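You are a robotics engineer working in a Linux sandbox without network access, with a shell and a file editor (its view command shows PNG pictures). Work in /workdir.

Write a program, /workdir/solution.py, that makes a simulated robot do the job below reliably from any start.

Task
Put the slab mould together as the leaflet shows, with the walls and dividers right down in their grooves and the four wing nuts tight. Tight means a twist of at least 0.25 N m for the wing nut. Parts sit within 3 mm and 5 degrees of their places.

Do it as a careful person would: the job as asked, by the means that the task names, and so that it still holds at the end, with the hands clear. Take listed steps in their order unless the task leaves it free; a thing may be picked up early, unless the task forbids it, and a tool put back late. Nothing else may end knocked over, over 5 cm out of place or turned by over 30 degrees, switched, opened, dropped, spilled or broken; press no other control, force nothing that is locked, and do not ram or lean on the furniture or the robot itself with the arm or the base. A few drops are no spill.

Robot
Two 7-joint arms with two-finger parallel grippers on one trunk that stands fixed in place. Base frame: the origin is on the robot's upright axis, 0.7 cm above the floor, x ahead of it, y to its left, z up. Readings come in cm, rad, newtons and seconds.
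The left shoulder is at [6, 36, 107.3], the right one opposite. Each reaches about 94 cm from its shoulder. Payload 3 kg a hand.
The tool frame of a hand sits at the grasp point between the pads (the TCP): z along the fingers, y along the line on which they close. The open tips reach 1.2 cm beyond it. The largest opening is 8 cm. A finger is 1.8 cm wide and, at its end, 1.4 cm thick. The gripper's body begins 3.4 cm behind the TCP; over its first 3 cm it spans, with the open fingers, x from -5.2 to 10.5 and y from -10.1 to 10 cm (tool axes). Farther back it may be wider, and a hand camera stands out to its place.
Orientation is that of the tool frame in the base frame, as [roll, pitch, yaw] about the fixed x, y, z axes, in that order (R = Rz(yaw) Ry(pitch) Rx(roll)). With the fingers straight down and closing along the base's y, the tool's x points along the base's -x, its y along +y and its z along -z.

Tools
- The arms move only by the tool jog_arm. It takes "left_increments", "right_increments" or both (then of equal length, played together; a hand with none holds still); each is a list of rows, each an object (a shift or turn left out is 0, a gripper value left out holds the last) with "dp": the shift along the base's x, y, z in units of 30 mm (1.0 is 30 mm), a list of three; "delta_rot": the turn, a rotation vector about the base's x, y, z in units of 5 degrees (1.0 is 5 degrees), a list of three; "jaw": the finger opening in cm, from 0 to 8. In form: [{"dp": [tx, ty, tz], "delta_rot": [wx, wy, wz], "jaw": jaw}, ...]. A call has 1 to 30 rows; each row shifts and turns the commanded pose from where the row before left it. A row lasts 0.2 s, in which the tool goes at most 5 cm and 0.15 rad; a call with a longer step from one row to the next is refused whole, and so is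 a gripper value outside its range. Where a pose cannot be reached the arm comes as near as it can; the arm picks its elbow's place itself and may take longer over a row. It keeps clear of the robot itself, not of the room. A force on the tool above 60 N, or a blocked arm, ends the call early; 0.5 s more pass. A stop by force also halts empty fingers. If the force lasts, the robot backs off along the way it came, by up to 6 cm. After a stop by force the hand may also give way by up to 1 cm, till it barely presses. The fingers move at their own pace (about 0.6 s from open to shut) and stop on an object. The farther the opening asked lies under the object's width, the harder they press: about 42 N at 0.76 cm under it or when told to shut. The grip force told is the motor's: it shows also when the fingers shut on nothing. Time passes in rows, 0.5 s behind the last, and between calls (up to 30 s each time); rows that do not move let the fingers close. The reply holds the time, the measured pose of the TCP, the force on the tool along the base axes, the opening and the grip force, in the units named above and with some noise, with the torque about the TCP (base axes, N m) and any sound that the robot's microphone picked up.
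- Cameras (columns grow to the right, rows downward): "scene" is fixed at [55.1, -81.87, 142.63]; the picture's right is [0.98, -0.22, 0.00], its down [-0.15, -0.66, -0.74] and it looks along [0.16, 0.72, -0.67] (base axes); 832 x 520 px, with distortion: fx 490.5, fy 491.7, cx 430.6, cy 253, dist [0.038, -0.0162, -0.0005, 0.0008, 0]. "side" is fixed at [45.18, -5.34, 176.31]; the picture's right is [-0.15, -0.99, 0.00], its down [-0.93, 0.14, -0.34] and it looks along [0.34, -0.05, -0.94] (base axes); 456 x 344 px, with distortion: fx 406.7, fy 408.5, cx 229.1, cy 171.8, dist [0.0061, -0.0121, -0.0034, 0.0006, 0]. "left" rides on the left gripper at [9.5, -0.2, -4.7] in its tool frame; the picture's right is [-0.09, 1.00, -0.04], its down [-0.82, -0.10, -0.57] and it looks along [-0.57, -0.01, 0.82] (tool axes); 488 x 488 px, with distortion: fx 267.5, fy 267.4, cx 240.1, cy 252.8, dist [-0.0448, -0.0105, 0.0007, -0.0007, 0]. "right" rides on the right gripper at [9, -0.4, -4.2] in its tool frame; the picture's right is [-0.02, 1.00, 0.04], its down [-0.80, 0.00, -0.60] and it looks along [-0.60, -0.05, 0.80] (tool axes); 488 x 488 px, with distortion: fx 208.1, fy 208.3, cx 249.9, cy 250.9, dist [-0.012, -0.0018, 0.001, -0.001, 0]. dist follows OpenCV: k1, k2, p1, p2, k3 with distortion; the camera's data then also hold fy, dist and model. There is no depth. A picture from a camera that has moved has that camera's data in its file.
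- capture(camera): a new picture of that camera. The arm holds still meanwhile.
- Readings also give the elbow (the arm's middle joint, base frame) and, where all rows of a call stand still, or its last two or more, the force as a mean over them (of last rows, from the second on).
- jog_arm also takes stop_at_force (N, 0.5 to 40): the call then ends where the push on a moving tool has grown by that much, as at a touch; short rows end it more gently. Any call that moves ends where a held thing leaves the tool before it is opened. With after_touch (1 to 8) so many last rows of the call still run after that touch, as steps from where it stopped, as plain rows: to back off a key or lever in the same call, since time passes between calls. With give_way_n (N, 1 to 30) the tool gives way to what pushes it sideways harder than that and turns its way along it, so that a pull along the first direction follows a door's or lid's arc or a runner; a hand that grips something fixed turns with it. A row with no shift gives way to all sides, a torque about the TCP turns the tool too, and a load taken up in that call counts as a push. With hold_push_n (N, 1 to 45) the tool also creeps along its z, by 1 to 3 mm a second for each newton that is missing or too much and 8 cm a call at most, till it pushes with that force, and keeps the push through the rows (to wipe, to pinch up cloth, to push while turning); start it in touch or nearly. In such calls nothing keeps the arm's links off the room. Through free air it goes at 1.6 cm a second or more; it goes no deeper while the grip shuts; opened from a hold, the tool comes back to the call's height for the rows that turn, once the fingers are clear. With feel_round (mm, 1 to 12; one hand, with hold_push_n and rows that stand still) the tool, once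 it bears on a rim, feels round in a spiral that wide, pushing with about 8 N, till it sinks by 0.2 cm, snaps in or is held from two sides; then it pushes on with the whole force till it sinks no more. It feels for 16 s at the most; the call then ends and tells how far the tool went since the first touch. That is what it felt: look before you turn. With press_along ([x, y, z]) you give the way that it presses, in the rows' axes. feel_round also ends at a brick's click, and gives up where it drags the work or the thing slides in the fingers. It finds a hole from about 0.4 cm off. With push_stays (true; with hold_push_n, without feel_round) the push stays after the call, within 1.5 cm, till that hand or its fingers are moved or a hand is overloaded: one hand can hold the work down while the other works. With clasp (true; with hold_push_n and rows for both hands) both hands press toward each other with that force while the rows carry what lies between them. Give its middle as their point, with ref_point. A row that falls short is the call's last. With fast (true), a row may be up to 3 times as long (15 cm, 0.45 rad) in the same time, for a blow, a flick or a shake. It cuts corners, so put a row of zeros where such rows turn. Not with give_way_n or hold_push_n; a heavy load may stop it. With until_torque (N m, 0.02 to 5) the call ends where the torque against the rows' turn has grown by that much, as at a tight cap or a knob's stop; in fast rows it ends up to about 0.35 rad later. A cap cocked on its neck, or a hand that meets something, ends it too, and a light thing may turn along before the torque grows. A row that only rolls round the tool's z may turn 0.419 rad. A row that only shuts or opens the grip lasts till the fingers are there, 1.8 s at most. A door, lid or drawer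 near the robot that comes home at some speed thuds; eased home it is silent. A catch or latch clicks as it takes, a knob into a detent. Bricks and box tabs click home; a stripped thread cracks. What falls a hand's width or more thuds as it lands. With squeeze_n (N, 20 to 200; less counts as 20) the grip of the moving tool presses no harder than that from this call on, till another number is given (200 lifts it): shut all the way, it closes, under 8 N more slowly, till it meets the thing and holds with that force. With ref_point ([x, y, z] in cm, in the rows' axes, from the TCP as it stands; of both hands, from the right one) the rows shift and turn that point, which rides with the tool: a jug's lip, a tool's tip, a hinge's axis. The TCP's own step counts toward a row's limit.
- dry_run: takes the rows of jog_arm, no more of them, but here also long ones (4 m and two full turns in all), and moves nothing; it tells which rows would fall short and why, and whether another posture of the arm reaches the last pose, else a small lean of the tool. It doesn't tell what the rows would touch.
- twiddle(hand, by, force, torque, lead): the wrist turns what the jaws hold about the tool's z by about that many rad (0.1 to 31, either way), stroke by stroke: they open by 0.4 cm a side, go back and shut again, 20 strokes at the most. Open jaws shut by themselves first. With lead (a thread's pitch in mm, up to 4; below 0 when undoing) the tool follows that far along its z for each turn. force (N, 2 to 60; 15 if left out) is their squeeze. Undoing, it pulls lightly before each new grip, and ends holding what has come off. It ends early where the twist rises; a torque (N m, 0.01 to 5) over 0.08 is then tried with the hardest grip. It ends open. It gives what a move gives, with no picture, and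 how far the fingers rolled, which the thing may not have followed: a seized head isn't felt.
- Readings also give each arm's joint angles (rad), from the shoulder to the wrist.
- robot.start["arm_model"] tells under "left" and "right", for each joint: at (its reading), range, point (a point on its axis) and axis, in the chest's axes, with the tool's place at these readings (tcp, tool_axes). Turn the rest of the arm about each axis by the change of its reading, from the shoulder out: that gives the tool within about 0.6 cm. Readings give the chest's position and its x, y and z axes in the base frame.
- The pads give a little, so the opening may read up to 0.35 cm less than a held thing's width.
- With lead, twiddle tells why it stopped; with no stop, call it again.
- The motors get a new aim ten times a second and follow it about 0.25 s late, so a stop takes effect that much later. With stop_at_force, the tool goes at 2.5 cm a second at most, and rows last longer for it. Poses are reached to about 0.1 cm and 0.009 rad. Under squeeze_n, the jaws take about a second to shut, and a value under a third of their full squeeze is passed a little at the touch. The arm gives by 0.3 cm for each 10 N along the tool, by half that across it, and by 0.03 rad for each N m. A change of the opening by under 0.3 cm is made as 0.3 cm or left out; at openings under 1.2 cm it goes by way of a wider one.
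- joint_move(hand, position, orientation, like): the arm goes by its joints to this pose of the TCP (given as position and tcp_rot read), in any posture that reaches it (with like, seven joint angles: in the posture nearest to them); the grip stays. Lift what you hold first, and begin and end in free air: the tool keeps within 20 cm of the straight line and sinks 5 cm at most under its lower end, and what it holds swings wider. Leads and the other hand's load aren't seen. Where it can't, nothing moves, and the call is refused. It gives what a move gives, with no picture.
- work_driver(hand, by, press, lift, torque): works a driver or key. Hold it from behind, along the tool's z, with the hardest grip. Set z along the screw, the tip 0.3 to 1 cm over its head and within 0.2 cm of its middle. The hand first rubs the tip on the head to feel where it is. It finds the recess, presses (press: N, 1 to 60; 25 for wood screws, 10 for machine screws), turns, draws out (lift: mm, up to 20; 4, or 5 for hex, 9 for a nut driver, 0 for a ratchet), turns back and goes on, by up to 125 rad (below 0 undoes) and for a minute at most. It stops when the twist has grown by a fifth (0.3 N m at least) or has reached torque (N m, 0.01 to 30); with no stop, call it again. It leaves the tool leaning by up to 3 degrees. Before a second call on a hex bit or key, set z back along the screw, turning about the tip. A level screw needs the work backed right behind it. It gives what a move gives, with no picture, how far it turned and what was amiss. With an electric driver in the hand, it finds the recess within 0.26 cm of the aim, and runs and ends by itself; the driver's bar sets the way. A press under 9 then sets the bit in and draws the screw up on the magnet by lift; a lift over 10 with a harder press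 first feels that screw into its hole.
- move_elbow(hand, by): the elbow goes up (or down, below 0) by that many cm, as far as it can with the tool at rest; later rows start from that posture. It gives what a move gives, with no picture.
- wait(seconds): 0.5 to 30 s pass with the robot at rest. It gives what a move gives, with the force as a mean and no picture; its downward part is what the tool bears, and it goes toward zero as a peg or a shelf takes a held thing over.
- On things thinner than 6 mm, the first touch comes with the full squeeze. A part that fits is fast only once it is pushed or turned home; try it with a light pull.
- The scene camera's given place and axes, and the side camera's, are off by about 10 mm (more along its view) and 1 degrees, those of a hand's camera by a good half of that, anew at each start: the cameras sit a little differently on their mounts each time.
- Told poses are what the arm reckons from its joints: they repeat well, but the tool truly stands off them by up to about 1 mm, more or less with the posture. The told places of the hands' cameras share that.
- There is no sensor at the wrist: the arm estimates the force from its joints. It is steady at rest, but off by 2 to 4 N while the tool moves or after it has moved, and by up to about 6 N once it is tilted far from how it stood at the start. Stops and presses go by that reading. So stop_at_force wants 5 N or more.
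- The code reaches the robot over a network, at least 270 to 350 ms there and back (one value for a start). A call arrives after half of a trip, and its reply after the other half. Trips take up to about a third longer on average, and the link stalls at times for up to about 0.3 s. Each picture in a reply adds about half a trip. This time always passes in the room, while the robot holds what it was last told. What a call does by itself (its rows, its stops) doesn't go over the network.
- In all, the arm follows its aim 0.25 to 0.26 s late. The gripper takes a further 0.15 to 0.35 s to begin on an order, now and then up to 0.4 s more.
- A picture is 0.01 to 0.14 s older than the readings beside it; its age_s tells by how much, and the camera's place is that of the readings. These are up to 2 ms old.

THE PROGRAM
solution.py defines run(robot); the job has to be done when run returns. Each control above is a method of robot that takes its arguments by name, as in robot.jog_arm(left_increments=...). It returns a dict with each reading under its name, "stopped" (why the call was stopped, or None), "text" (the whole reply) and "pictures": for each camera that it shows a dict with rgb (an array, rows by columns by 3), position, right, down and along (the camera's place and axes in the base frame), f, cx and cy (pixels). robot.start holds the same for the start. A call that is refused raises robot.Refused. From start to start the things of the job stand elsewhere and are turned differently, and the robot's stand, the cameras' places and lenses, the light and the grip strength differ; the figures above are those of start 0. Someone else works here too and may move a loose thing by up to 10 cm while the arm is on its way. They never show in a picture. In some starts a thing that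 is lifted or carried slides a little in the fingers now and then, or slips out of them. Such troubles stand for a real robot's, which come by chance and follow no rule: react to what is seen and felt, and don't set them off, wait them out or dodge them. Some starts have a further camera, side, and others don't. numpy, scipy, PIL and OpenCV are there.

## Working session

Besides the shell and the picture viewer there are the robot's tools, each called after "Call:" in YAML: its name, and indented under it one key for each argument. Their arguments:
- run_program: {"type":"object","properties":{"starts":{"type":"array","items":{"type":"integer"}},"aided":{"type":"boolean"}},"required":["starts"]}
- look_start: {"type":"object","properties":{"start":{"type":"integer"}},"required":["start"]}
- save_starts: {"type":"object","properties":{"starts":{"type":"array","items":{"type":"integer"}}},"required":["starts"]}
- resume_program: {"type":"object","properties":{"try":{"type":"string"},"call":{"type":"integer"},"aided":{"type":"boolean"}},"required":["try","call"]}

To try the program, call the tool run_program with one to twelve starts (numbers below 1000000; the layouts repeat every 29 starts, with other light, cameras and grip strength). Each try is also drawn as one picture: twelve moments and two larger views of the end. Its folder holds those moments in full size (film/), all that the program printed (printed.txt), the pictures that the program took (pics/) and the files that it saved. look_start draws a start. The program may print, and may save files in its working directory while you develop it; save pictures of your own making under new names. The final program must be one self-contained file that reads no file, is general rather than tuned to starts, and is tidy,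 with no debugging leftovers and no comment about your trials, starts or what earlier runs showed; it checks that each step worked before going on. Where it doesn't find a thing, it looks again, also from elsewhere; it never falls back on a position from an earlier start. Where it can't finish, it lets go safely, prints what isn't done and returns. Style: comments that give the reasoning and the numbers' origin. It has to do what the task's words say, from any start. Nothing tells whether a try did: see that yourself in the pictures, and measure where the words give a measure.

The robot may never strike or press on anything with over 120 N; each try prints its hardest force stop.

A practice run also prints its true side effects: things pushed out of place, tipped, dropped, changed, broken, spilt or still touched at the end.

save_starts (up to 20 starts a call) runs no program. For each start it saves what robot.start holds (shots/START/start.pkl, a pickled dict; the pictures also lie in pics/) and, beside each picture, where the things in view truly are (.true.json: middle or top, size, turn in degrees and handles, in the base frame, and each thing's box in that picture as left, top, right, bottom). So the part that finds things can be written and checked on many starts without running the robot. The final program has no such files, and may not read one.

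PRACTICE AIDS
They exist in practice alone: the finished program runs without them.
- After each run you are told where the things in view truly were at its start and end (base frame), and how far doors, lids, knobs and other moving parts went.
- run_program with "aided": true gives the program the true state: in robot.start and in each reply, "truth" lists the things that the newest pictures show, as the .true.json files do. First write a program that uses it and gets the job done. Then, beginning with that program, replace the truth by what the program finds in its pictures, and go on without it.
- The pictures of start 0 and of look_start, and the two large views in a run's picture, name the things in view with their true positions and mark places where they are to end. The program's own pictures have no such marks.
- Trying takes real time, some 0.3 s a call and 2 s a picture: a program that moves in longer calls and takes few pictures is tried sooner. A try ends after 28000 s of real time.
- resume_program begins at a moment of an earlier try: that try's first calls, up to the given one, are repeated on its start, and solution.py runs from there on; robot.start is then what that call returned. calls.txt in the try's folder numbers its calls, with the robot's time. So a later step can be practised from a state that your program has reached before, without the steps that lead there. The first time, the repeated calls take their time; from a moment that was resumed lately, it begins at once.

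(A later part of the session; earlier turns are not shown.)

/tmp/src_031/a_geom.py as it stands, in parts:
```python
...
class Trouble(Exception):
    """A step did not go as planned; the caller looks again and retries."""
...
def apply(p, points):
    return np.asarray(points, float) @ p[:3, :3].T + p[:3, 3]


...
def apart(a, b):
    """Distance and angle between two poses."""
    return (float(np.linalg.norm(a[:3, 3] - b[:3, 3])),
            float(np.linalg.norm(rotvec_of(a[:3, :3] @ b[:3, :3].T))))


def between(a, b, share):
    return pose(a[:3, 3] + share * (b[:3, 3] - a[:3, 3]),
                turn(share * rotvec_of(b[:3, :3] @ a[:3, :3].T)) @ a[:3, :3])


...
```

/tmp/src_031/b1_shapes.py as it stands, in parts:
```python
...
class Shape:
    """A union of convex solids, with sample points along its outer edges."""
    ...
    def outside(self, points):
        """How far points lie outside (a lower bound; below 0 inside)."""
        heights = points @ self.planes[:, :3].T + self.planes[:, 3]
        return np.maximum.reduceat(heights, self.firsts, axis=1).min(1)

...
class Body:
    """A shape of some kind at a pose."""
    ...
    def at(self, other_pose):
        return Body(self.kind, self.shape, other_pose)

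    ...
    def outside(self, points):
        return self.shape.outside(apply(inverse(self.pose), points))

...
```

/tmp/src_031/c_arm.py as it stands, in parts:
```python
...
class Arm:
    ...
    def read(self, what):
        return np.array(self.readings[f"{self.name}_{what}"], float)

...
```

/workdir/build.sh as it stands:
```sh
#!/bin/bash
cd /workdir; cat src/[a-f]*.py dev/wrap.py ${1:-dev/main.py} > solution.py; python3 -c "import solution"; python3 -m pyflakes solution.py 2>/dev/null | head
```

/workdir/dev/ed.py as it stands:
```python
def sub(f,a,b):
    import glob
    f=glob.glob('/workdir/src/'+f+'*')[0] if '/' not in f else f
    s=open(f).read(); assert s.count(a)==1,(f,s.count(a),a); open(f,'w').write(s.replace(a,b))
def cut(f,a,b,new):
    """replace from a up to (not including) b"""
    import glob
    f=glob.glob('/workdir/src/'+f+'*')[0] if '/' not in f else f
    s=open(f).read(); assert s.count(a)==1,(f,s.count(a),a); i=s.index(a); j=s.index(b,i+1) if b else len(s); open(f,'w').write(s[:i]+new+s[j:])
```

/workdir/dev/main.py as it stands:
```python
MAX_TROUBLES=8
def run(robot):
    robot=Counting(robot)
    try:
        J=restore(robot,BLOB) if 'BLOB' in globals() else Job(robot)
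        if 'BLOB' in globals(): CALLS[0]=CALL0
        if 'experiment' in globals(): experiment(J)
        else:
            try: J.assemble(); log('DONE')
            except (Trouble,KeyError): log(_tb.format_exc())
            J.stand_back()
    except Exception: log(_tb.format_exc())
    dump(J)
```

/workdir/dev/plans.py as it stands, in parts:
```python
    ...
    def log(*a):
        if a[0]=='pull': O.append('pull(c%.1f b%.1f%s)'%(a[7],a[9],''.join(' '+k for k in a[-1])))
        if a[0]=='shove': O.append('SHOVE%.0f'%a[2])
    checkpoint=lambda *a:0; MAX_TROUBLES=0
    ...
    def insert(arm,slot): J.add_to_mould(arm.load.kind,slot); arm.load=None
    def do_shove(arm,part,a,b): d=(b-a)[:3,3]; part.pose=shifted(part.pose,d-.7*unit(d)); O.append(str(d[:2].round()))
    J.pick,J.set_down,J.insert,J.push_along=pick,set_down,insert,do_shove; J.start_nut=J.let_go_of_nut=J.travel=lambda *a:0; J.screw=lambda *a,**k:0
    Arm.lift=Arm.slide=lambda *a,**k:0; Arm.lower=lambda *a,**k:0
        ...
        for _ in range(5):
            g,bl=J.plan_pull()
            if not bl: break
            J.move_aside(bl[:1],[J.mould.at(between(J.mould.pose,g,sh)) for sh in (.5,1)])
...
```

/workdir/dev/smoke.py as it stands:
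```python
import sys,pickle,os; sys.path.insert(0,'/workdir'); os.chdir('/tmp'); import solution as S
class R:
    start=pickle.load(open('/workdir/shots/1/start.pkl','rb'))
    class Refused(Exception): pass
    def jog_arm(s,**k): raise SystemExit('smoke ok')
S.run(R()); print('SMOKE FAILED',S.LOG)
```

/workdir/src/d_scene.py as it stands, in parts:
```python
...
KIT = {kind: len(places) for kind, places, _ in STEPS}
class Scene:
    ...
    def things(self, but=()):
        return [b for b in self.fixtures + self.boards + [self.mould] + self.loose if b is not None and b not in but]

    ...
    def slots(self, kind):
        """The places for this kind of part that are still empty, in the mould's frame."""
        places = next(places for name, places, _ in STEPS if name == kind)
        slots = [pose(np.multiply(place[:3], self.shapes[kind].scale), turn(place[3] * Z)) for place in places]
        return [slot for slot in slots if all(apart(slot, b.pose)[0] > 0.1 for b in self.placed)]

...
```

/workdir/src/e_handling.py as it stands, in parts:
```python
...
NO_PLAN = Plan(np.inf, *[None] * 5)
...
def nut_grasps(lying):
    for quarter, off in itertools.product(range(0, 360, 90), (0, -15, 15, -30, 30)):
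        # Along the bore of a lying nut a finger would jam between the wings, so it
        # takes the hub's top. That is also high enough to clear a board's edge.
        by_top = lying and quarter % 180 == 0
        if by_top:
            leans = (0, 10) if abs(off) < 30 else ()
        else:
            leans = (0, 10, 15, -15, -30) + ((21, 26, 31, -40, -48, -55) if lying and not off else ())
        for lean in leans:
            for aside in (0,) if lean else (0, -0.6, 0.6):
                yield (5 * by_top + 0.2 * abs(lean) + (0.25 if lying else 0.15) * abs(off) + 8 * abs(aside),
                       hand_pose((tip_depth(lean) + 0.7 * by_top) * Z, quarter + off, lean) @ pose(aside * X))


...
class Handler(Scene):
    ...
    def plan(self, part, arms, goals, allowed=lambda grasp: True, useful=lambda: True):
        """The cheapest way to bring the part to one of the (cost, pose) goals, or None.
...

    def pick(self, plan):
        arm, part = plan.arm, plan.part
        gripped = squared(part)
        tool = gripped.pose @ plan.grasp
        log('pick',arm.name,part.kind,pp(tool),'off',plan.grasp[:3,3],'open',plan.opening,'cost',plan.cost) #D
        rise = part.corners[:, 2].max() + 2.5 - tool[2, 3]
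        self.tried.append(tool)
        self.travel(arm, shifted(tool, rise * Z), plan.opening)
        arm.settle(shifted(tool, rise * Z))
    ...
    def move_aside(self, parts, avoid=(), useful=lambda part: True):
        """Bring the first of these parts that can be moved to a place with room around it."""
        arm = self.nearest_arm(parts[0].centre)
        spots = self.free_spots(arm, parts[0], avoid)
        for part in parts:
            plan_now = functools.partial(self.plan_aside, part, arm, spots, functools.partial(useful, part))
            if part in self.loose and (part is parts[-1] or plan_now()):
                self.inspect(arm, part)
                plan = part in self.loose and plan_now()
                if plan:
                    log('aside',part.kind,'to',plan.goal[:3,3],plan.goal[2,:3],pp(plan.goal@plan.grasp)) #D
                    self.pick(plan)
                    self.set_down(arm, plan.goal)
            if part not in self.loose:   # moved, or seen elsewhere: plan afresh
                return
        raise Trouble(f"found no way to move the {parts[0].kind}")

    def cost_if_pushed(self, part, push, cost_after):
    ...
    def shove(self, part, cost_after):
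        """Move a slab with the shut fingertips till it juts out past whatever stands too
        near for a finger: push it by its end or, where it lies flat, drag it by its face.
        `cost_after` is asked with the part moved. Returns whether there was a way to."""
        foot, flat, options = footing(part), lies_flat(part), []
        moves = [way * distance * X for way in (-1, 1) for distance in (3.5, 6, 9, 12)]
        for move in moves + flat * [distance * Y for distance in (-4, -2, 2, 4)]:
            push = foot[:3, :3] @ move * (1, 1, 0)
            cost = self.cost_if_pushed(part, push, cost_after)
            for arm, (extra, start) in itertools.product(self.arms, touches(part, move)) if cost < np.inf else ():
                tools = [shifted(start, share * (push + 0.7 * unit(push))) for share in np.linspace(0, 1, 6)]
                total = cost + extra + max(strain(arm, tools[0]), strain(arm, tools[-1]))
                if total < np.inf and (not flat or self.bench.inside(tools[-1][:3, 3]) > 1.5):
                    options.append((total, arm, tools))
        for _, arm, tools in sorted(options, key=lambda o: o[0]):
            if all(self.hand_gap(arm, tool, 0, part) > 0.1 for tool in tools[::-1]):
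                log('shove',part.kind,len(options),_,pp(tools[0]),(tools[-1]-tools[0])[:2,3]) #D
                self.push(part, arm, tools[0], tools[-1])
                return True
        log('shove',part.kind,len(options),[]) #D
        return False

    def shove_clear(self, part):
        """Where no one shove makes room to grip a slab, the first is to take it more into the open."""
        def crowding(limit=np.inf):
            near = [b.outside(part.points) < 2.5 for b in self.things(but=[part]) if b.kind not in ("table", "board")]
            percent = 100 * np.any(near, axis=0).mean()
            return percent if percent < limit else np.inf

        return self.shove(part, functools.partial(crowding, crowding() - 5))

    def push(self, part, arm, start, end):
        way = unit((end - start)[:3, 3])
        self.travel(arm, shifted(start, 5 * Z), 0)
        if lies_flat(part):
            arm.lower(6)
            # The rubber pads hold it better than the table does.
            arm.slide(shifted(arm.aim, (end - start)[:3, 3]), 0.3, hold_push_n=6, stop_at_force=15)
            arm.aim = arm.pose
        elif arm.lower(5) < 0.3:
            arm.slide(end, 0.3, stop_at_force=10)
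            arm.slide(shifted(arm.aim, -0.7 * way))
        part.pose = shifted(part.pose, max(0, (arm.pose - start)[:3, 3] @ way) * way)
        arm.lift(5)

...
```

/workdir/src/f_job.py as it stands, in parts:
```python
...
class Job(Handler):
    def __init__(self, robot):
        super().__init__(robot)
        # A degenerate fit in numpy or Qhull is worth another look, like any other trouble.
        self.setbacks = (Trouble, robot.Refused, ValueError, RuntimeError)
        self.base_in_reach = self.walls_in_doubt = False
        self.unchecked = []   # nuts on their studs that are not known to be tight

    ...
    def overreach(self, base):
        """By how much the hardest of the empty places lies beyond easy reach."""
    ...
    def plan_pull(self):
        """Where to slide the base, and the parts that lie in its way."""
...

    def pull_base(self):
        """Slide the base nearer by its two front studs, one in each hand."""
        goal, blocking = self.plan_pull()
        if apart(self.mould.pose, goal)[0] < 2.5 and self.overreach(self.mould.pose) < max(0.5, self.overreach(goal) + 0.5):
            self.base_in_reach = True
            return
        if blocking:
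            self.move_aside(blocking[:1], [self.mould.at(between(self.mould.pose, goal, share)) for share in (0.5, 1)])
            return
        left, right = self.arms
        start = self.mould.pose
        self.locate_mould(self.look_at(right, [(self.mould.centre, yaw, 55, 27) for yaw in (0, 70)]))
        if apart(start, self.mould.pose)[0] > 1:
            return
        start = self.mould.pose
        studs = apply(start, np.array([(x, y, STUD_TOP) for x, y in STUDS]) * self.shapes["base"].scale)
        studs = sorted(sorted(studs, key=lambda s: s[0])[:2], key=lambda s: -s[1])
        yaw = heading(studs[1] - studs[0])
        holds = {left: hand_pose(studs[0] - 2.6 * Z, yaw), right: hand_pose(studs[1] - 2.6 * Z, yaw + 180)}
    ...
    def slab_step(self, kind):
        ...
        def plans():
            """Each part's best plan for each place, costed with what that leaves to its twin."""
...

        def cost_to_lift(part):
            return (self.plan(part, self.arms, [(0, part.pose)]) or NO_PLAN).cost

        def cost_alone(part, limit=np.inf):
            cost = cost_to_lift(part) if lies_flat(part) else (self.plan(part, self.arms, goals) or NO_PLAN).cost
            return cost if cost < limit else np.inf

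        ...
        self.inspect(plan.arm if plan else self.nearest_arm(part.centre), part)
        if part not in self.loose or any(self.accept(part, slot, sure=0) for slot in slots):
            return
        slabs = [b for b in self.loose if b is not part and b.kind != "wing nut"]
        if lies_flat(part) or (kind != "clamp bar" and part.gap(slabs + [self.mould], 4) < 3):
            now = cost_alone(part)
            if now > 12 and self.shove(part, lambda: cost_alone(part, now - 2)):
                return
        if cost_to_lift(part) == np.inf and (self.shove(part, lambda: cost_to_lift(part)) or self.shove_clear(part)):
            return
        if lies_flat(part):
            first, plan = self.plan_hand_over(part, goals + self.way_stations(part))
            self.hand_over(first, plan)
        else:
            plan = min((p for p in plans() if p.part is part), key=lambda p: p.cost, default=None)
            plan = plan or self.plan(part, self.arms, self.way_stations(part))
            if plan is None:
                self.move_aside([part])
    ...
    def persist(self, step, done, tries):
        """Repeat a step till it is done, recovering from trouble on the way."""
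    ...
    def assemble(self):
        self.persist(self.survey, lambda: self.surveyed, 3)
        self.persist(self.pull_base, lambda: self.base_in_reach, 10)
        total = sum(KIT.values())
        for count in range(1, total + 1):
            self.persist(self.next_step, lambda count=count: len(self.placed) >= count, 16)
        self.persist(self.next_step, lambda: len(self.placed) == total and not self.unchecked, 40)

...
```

```bash
cd /workdir && cat > /tmp/e1.py <<'EOF'
exec(open('dev/ed.py').read())
sub('e_','leans = (0, 10) if abs(off) < 30 else ()','leans = (0, 10, 20, 30, -20) if abs(off) < 30 else ()')
sub('e_','''    def pick(self, plan):''','''    def cost_to_lift(self, part):
        return (self.plan(part, self.arms, [(0, part.pose)]) or NO_PLAN).cost

    def pick(self, plan):''')
sub('e_','''        raise Trouble(f"found no way to move the {parts[0].kind}")
''','''        if not self.shove_free(parts[-1]):
            raise Trouble(f"found no way to move the {parts[0].kind}")
''')
cut('e_','    def shove_clear(self, part):','    def push(','''    def shove_free(self, part):
        """Shove a part that can't be gripped to where it can or, failing that, more into
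        the open. Returns whether that was needed and could be done."""
        def crowding(limit=np.inf):
            near = [b.outside(part.points) < 2.5 for b in self.things(but=[part]) if b.kind not in ("table", "board")]
            percent = 100 * np.any(near, axis=0).mean()
            return percent if percent < limit else np.inf

        return self.cost_to_lift(part) == np.inf and (self.shove(part, functools.partial(self.cost_to_lift, part))
                                                      or self.shove(part, functools.partial(crowding, crowding() - 5)))

''')
sub('e_','''Move a slab with the shut fingertips till it juts out past whatever stands too
        near for a finger: push''','''Move a part with the shut fingertips till it juts out past whatever stands too
        near for a finger: push''')
sub('f_','''        def cost_to_lift(part):
            return (self.plan(part, self.arms, [(0, part.pose)]) or NO_PLAN).cost

''','')
sub('f_','cost = cost_to_lift(part) if lies_flat','cost = self.cost_to_lift(part) if lies_flat')
sub('f_','''        if cost_to_lift(part) == np.inf and (self.shove(part, lambda: cost_to_lift(part)) or self.shove_clear(part)):
''','''        if self.shove_free(part):
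''')
sub('f_','''    def pull_base(self):
        """Slide the base nearer by its two front studs, one in each hand."""
        goal, blocking = self.plan_pull()
        if apart(self.mould.pose, goal)[0] < 2.5 and self.overreach(self.mould.pose) < max(0.5, self.overreach(goal) + 0.5):
            self.base_in_reach = True
            return
        if blocking:
            self.move_aside(blocking[:1], [self.mould.at(between(self.mould.pose, goal, share)) for share in (0.5, 1)])
            return
        left, right = self.arms
''','''    def hemmed_in(self, base):
        """The nuts that are fairly easy to grip now, but hardly beside the finished mould."""
        nuts, bare = [b for b in self.loose if b.kind == "wing nut"], self.mould
        solids = [apply(slot, corners) for kind in KIT for slot in self.slots(kind) for corners in self.shapes[kind].solids]
        self.mould = Body("base", Shape(bare.shape.solids + solids), base)
        later = [self.cost_to_lift(nut) for nut in nuts]
        self.mould = bare
        log('hemmed',np.round(later),np.round([self.cost_to_lift(n) for n in nuts])) #D
        return [nut for nut, cost in zip(nuts, later) if cost > 10 and self.cost_to_lift(nut) < cost - 3]

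    def make_ready(self):
        """Take one step toward having the base within reach and the nuts clear of it."""
        goal, blocking = self.plan_pull()
        if apart(self.mould.pose, goal)[0] < 2.5 and self.overreach(self.mould.pose) < max(0.5, self.overreach(goal) + 0.5):
            goal, blocking = self.mould.pose, []
        if not blocking and self.early_moves:
            blocking, self.early_moves = self.hemmed_in(goal), self.early_moves - 1
        if blocking:
            self.move_aside(blocking[:1], [self.mould.at(between(self.mould.pose, goal, share)) for share in (0.5, 1)])
        elif goal is self.mould.pose:
            self.base_in_reach = True
        else:
            self.pull_base(goal)

    def pull_base(self, goal):
        """Slide the base nearer by its two front studs, one in each hand."""
        left, right = self.arms
''')
sub('f_','''        self.unchecked = []   # nuts''','''        self.early_moves = KIT["wing nut"]   # how many more tries are worth it to clear nuts out of the way
        self.unchecked = []   # nuts''')
sub('f_','self.persist(self.pull_base, lambda: self.base_in_reach, 10)','self.persist(self.make_ready, lambda: self.base_in_reach, 14)')
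sub('/workdir/dev/plans.py','''            g,bl=J.plan_pull()
''','''            g,bl=J.plan_pull(); bl=bl or J.hemmed_in(g)
''')
sub('/workdir/dev/plans.py',"""        if a[0]=='shove'""","""        if a[0]=='hemmed' and max(a[1])>9: O.append('H%s%s'%a[1:])
        if a[0]=='shove'""")
sub('/workdir/dev/plans.py','def do_shove(arm,part,a,b)','def do_shove(part,arm,a,b)')
sub('/workdir/dev/plans.py','J.push_along','J.push')
EOF
python3 /tmp/e1.py; export OMP_NUM_THREADS=1 TOPPLE=1; (timeout 560 python3 dev/plans.py 'range(0,29,2)' nuts > /tmp/a.txt 2>&1 & timeout 560 python3 dev/plans.py 'range(1,29,2)' nuts > /tmp/b.txt 2>&1; wait; cat /tmp/a.txt /tmp/b.txt | wc -l;  cat /tmp/a.txt /tmp/b.txt | grep "H\[\|TROUBLE\|rror\|NOWAY" | cut -c1-330)
```

```text
29
0 pull(c3.1 b-1.7 clamp bar) cl:r3 >0(8,1) pull(c0.6 b-1.7) H[20.  8. inf  6.][ 7.  8. inf  4.] wi:l7/0/0 >90(9,1) pull(c0.5 b-1.7) H[ 8. inf  6.  7.][ 8. inf  4.  7.] wi:l2 wi:l2 wi:l4 wi:l7/0/0 >115(10,1) wi:l21/26/51 >38(9,1) wi:l22 >0(15,9) wi:r6 30s
2 pull(c0.6 b-1.7) H[24. 10. inf  9.][14.  2. inf  9.] wi:l15/20/20 >90(11,1) pull(c0.2 b-1.7) H[10. inf  9.  7.][ 2. inf  9.  7.] wi:l2 wi:l2 wi:l4 >0(13,1) wi:l2 wi:l2/0/0 >115(16,1) wi:l21/26/51 >38(11,1) wi:l22 >0(9,9) wi:r6 30s
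4 pull(c1.5 b-0.6) H[ 7. 10.  2. inf][ 7. 10.  2. inf] wi:l2 wi:l7/0/0 >90(9,1) wi:l7/0/0 >90(15,1) wi:l6/15/50 >25(4,1) wi:l2 wi:l25/26/51 >38(7,1) wi:l2 wi:l25/26/51 >38(7,1) wi:l24 >0(2,9) wi:r6 29s
6 pull(c0.6 b-1.2) H[ 7. 12.  9. inf][ 6. 12.  9. inf] wi:l2 wi:l7/0/0 >90(12,1) wi:l5/10/55 >25(8,1) wi:l2 wi:l9/10/55 >25(8,1) wi:l2 wi:l28/48/29 >38(11,1) wi:l22 >0(11,9) wi:r6 21s
8 pull(c0.3 b-1.6) H[12. 14. inf  9.][12. 14. inf  9.] wi:l2 wi:l4 wi:l7/0/0 >90(9,1) wi:l7/0/0 >90(15,1) wi:l23/26/51 >38(5,1) wi:l2 wi:l22/26/51 >38(11,1) wi:l2 39s
10 pull(c3.4 b-1.0) H[ 4. 10. inf  5.][ 4. 12. inf  5.] wi:l2 wi:l2 wi:l5/15/50 >25(8,1) wi:l2 wi:l5/15/50 >25(8,1) wi:l23 >0(10,9) wi:r6 14s
12 pull(c0.3 b-1.5) H[ 2.  4.  4. inf][ 2.  4.  4. inf] wi:l2 wi:l8 wi:l11/30/30 >30(9,1) wi:l2 wi:l18/0/55 >35(8,1) wi:l22 >0(11,9) wi:r6 13s
14 pull(c0.5 b-1.1) H[inf 10. 14. inf][12. 10. 14. inf] wi:l13/10/10 >90(13,1) pull(c0.4 b-1.1) H[10. 14. inf  5.][10. 14. inf  5.] wi:l2 wi:l7/0/0 >90(9,1) wi:l7/0/0 >90(16,1) wi:l3/0/0 >115(14,1) wi:l20/26/51 >38(9,1) wi:l2/0/0 >115(16,1) wi:l2/0/0 >115(15,1) wi:l2 >0(9,1) wi:l2 wi:l20/26/51 >38(11,1) wi:l25/26/51 >38(9,1) wi:
16 pull(c0.6 b-1.8) H[inf 14. inf inf][ 7.  5. inf 12.] wi:l7/0/0 >90(8,1) pull(c0.6 b-1.8) H[14. inf inf  5.][ 5. inf 12.  5.] wi:l6/0/0 >90(11,1) pull(c0.4 b-1.8) H[inf inf  5. 10.][inf 12.  5. 10.] wi:l12 >0(10,1) pull(c0.4 b-1.8) H[inf  5. 10.  4.][inf  5. 10.  4.] wi:l2 wi:l3 wi:l5/0/0 >115(9,1) wi:l25/26/51 >38(12,1) wi:l2
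18 pull(c0.4 b-1.5) H[ 5. inf  8.  2.][ 5. inf 10.  2.] wi:l2 wi:l5 wi:l7/10/55 >25(6,1) wi:l2 wi:l6/10/55 >25(11,1) wi:l5 12s
20 pull(c0.5 b-1.5) H[inf inf  7.  4.][inf inf  7.  4.] wi:l2 wi:l2 wi:l11/10/55 >25(10,1) wi:l4 wi:l7/0/0 >90(8,1) wi:l22/26/51 >38(10,1) wi:l25 >0(8,9) wi:r6 16s
22 pull(c0.5 b-1.1) H[inf  2. inf  4.][inf  2. 20.  2.] wi:l20 >0(12,1) pull(c0.5 b-1.1) H[inf  2.  4.  8.][inf  2.  2.  8.] wi:l2 wi:l12 wi:l2 wi:l2 >0(14,1) wi:l22 >0(11,9) wi:r6 19s
24 pull(c1.3 b-1.2) H[inf  2. inf 21.][ 7.  2. inf 21.] wi:l7 >0(11,1) pull(c1.2 b-1.2) H[ 2. inf 21.  4.][ 2. inf 21.  4.] wi:l2 wi:l2 wi:l2 wi:l23 >0(11,10) wi:r6 25s
26 pull(c0.5 b-2.4) H[ 7.  7. inf 14.][ 7.  5. inf  6.] wi:l6 >0(11,1) pull(c0.5 b-2.4) H[ 7.  7. inf  6.][ 7.  5. inf  6.] wi:l2 wi:l11/0/60 >30(9,1) wi:l7/0/0 >90(9,1) wi:l3 >0(15,1) wi:l2 wi:l2 >0(15,1) wi:l2 wi:l18/26/54 >35(9,1) wi:l22 >0(12,10) wi:r6 25s
28 pull(c0.8 b-0.6) H[ 2. inf inf 20.][ 2. inf inf 20.] wi:l2 wi:l2 wi:l3 wi:l5/15/50 >25(9,1) wi:l23 >0(6,9) wi:r6 14s
1 pull(c0.6 b-1.0) H[ 5.  6. inf inf][ 3.  6.  4. inf] wi:l4 >0(12,1) pull(c0.4 b-1.0) H[ 5.  6. inf  7.][ 3.  6. inf  7.] wi:l2 wi:l10/30/30 >30(11,1) wi:l2 wi:l2 >0(11,1) wi:l2 wi:l2 >0(15,1) wi:l24 >0(4,9) wi:r6 24s
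3 pull(c1.0 b-1.0) H[ 2.  8. inf inf][ 2.  5. inf inf] wi:l2 wi:l2 wi:l2/0/0 >90(9,1) wi:l6/10/55 >25(9,1) wi:l4 wi:l20/26/51 >38(9,1) wi:l24 >0(3,9) wi:r6 22s
5 pull(c0.3 b-1.0) H[ 9.  2.  5. 14.][ 7.  2.  5. 14.] wi:l2 wi:l13/40/25 >25(11,2) wi:l2 wi:l7/10/55 >25(11,2) wi:l2 wi:l10/40/25 >25(10,2) wi:l22 >0(14,9) wi:r6 13s
7 pull(c2.2 b-1.5 wing nut) wi:l8/0/0 >90(11,1) pull(c0.5 b-1.5) H[ 5. inf inf 12.][ 2. inf inf 12.] wi:l2 wi:l2/0/0 >90(11,1) wi:l2 >0(16,1) wi:l2 wi:l7/0/0 >115(13,1) wi:l24/26/54 >35(11,1) wi:l21/26/54 >35(10,1) wi:l2 >0(12,1) wi:l2 wi:l2 >0(13,1) wi:l23 >0(9,10) wi:r6 41s
9 pull(c0.3 b-1.7) H[10. 10. 15. inf][ 7. 10. 15. inf] wi:l7/0/0 >90(9,1) pull(c0.3 b-1.7) H[10. 15. inf  7.][10. 15. inf  7.] wi:l2 wi:l7/0/0 >90(15,1) wi:l7/0/0 >90(5,1) wi:l7/0/0 >115(11,1) wi:l25/26/51 >38(10,1) wi:l24/26/51 >38(7,1) wi:l4/0/0 >115(9,1) wi:l2 >0(14,1) wi:l2 wi:l2 >0(14,1) wi:l2 wi:l23/26/51 >38(9,1) wi:l2 >0
11 pull(c0.4 b-1.3) H[ 2. 20. inf inf][ 2. 15. inf inf] wi:l15/0/0 >90(9,1) pull(c0.4 b-1.3) H[ 2. inf inf  8.][ 2. inf inf  8.] wi:l2 wi:l4 wi:l6/15/50 >25(4,1) wi:l2 wi:l3/0/0 >115(9,1) wi:l21/26/51 >38(12,1) wi:l22 >0(8,9) wi:r6 32s
13 pull(c2.0 b-1.1) H[12.  7. 16. inf][12.  7. 16. inf] wi:l2 wi:l2 wi:l7/0/0 >90(8,1) wi:l7/0/0 >90(10,1) wi:l19/31/49 >35(8,1) wi:l2 wi:l24/26/51 >38(8,1) wi:l24 >0(1,9) wi:r6 39s
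15 pull(c0.6 b-1.3) H[ 4.  5. inf 14.][ 2.  4. inf  9.] wi:l10 >0(8,1) pull(c0.6 b-1.3) H[ 4.  5. inf  4.][ 2.  4. inf  4.] wi:l2 wi:l2 wi:l4/10/10 >90(15,1) wi:l2 >0(8,1) wi:l2 wi:l26/26/54 >35(11,1) wi:l9 30s
17 pull(c0.3 b-1.0) H[inf  2.  7.  8.][inf  2.  7.  8.] wi:l11/10/50 >30(9,1) wi:l2 wi:l2 wi:l6/10/50 >30(9,1) wi:l2 wi:l7/0/0 >90(9,1) wi:l20/26/54 >35(9,2) wi:l24 >0(3,9) wi:r6 22s
21 pull(c0.5 b-1.4) H[inf  4.  7. 11.][inf  4.  2.  4.] wi:l5 >0(9,1) pull(c0.5 b-1.4) H[inf  4.  7.  2.][inf  4.  2.  2.] wi:l2 wi:l7/0/0 >90(14,1) wi:l6/10/50 >30(5,1) wi:l2 wi:l7/0/0 >90(6,1) wi:l22/26/51 >38(9,1) wi:l21/26/51 >38(5,1) wi:l2 wi:l9 >0(14,1) wi:l22 >0(10,9) wi:r6 38s
23 pull(c0.5 b-1.2) H[ 7. 18. 13. inf][ 7.  7. 13. inf] wi:l7/0/0 >90(9,1) pull(c0.2 b-1.4) H[ 7. 13. inf  5.][ 7. 13. inf  5.] wi:l2 wi:l11/10/50 >30(9,1) wi:l2 wi:l7/0/0 >90(9,1) wi:l3/0/0 >115(14,1) wi:l28/26/51 >38(8,1) wi:l4 wi:l36/26/51 >38(9,1) wi:l22 >0(11,9) wi:r6 50s
25 pull(c3.7 b-0.9) H[16. inf  4. inf][16. inf  7. inf] wi:l2 wi:l4 wi:l7/10/55 >25(8,1) wi:l2/0/0 >90(15,1) wi:l2 >0(8,1) wi:l2 wi:l17/26/54 >35(10,1) wi:l2 >0(10,1) wi:l25 >0(-1,10) wi:r6 25s
27 pull(c6.3 b1.0) H[inf  5. inf  6.][inf  5. 11.  6.] wi:l10/10/10 >90(10,1) pull(c6.1 b1.0) H[inf  5.  6.  7.][inf  5.  6.  7.] wi:l2 wi:l8/15/50 >25(10,1) wi:l5/0/0 >90(6,1) wi:l7/0/0 >115(12,1) wi:l2 >0(13,1) wi:l2 wi:l29/26/51 >38(8,1) wi:l21/26/51 >38(9,1) wi:l2 >0(8,1) wi:l2 wi:l5 >0(13,1) wi:l26 >0(-1,9) wi:r7 34s
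19 pull(c0.4 b-1.2) H[inf  7.  4. inf][inf  7.  4. inf] wi:r2 wi:l2 wi:l7/0/0 >90(16,1) wi:l2 >0(8,1) wi:l2 wi:l26/26/51 >38(10,1) wi:l2 25s
```

```bash
cd /workdir && cat > /tmp/e1.py <<'EOF'
exec(open('dev/ed.py').read())
cut('f_','''        nuts, bare = [b for b in''','''    def make_ready''','''        nuts, later = [b for b in self.loose if b.kind == "wing nut"], copy.copy(self)
        solids = [apply(slot, corners) for kind in KIT for slot in self.slots(kind) for corners in self.shapes[kind].solids]
        later.mould, later.loose = Body("base", Shape(self.mould.shape.solids + solids), base), []
        log('hemmed',np.round([later.cost_to_lift(n) for n in nuts]),np.round([self.cost_to_lift(n) for n in nuts])) #D
        return [nut for nut in nuts if later.cost_to_lift(nut) > max(12, self.cost_to_lift(nut) + 3)]

''')
EOF
python3 /tmp/e1.py; export OMP_NUM_THREADS=1 TOPPLE=1; (timeout 560 python3 dev/plans.py 'range(0,29,2)' nuts > /tmp/a.txt 2>&1 & timeout 560 python3 dev/plans.py 'range(1,29,2)' nuts > /tmp/b.txt 2>&1; wait; cat /tmp/a.txt /tmp/b.txt | wc -l;  cat /tmp/a.txt /tmp/b.txt | grep "TROUBLE\|rror\|NOWAY\|SHOVE" | cut -c1-330;  cat /tmp/a.txt /tmp/b.txt | grep -o "^[0-9]* \|H\[[^]]*\]\[[^]]*\]" | tr '\n' ' ')
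```

```text
29
0  H[20.  2.  2.  2.][ 7.  8. inf  4.] 2  H[11.  4.  2.  2.][14.  2. inf  9.] 4  6  8  10  12  14  H[24.  7.  7.  2.][12. 10. 14. inf] 16  H[inf 11.  2.  2.][ 7.  5. inf 12.] H[11.  2.  2.  5.][ 5. inf 12.  5.] 18  20  22  24  26  28  1  3  5  7  9  H[10.  7.  7.  2.][ 7. 10. 15. inf] 11  H[ 2. 15.  2.  4.][ 2. 15. inf inf] 13  15  17  21  23  25  27  H[ 5.  5. 11.  2.][inf  5. 11.  6.] 19  
```

```bash
cd /workdir && ./build.sh && python3 dev/smoke.py && cp -r src /tmp/src_032 && df -h /workdir | tail -1
```

```text
smoke ok
```

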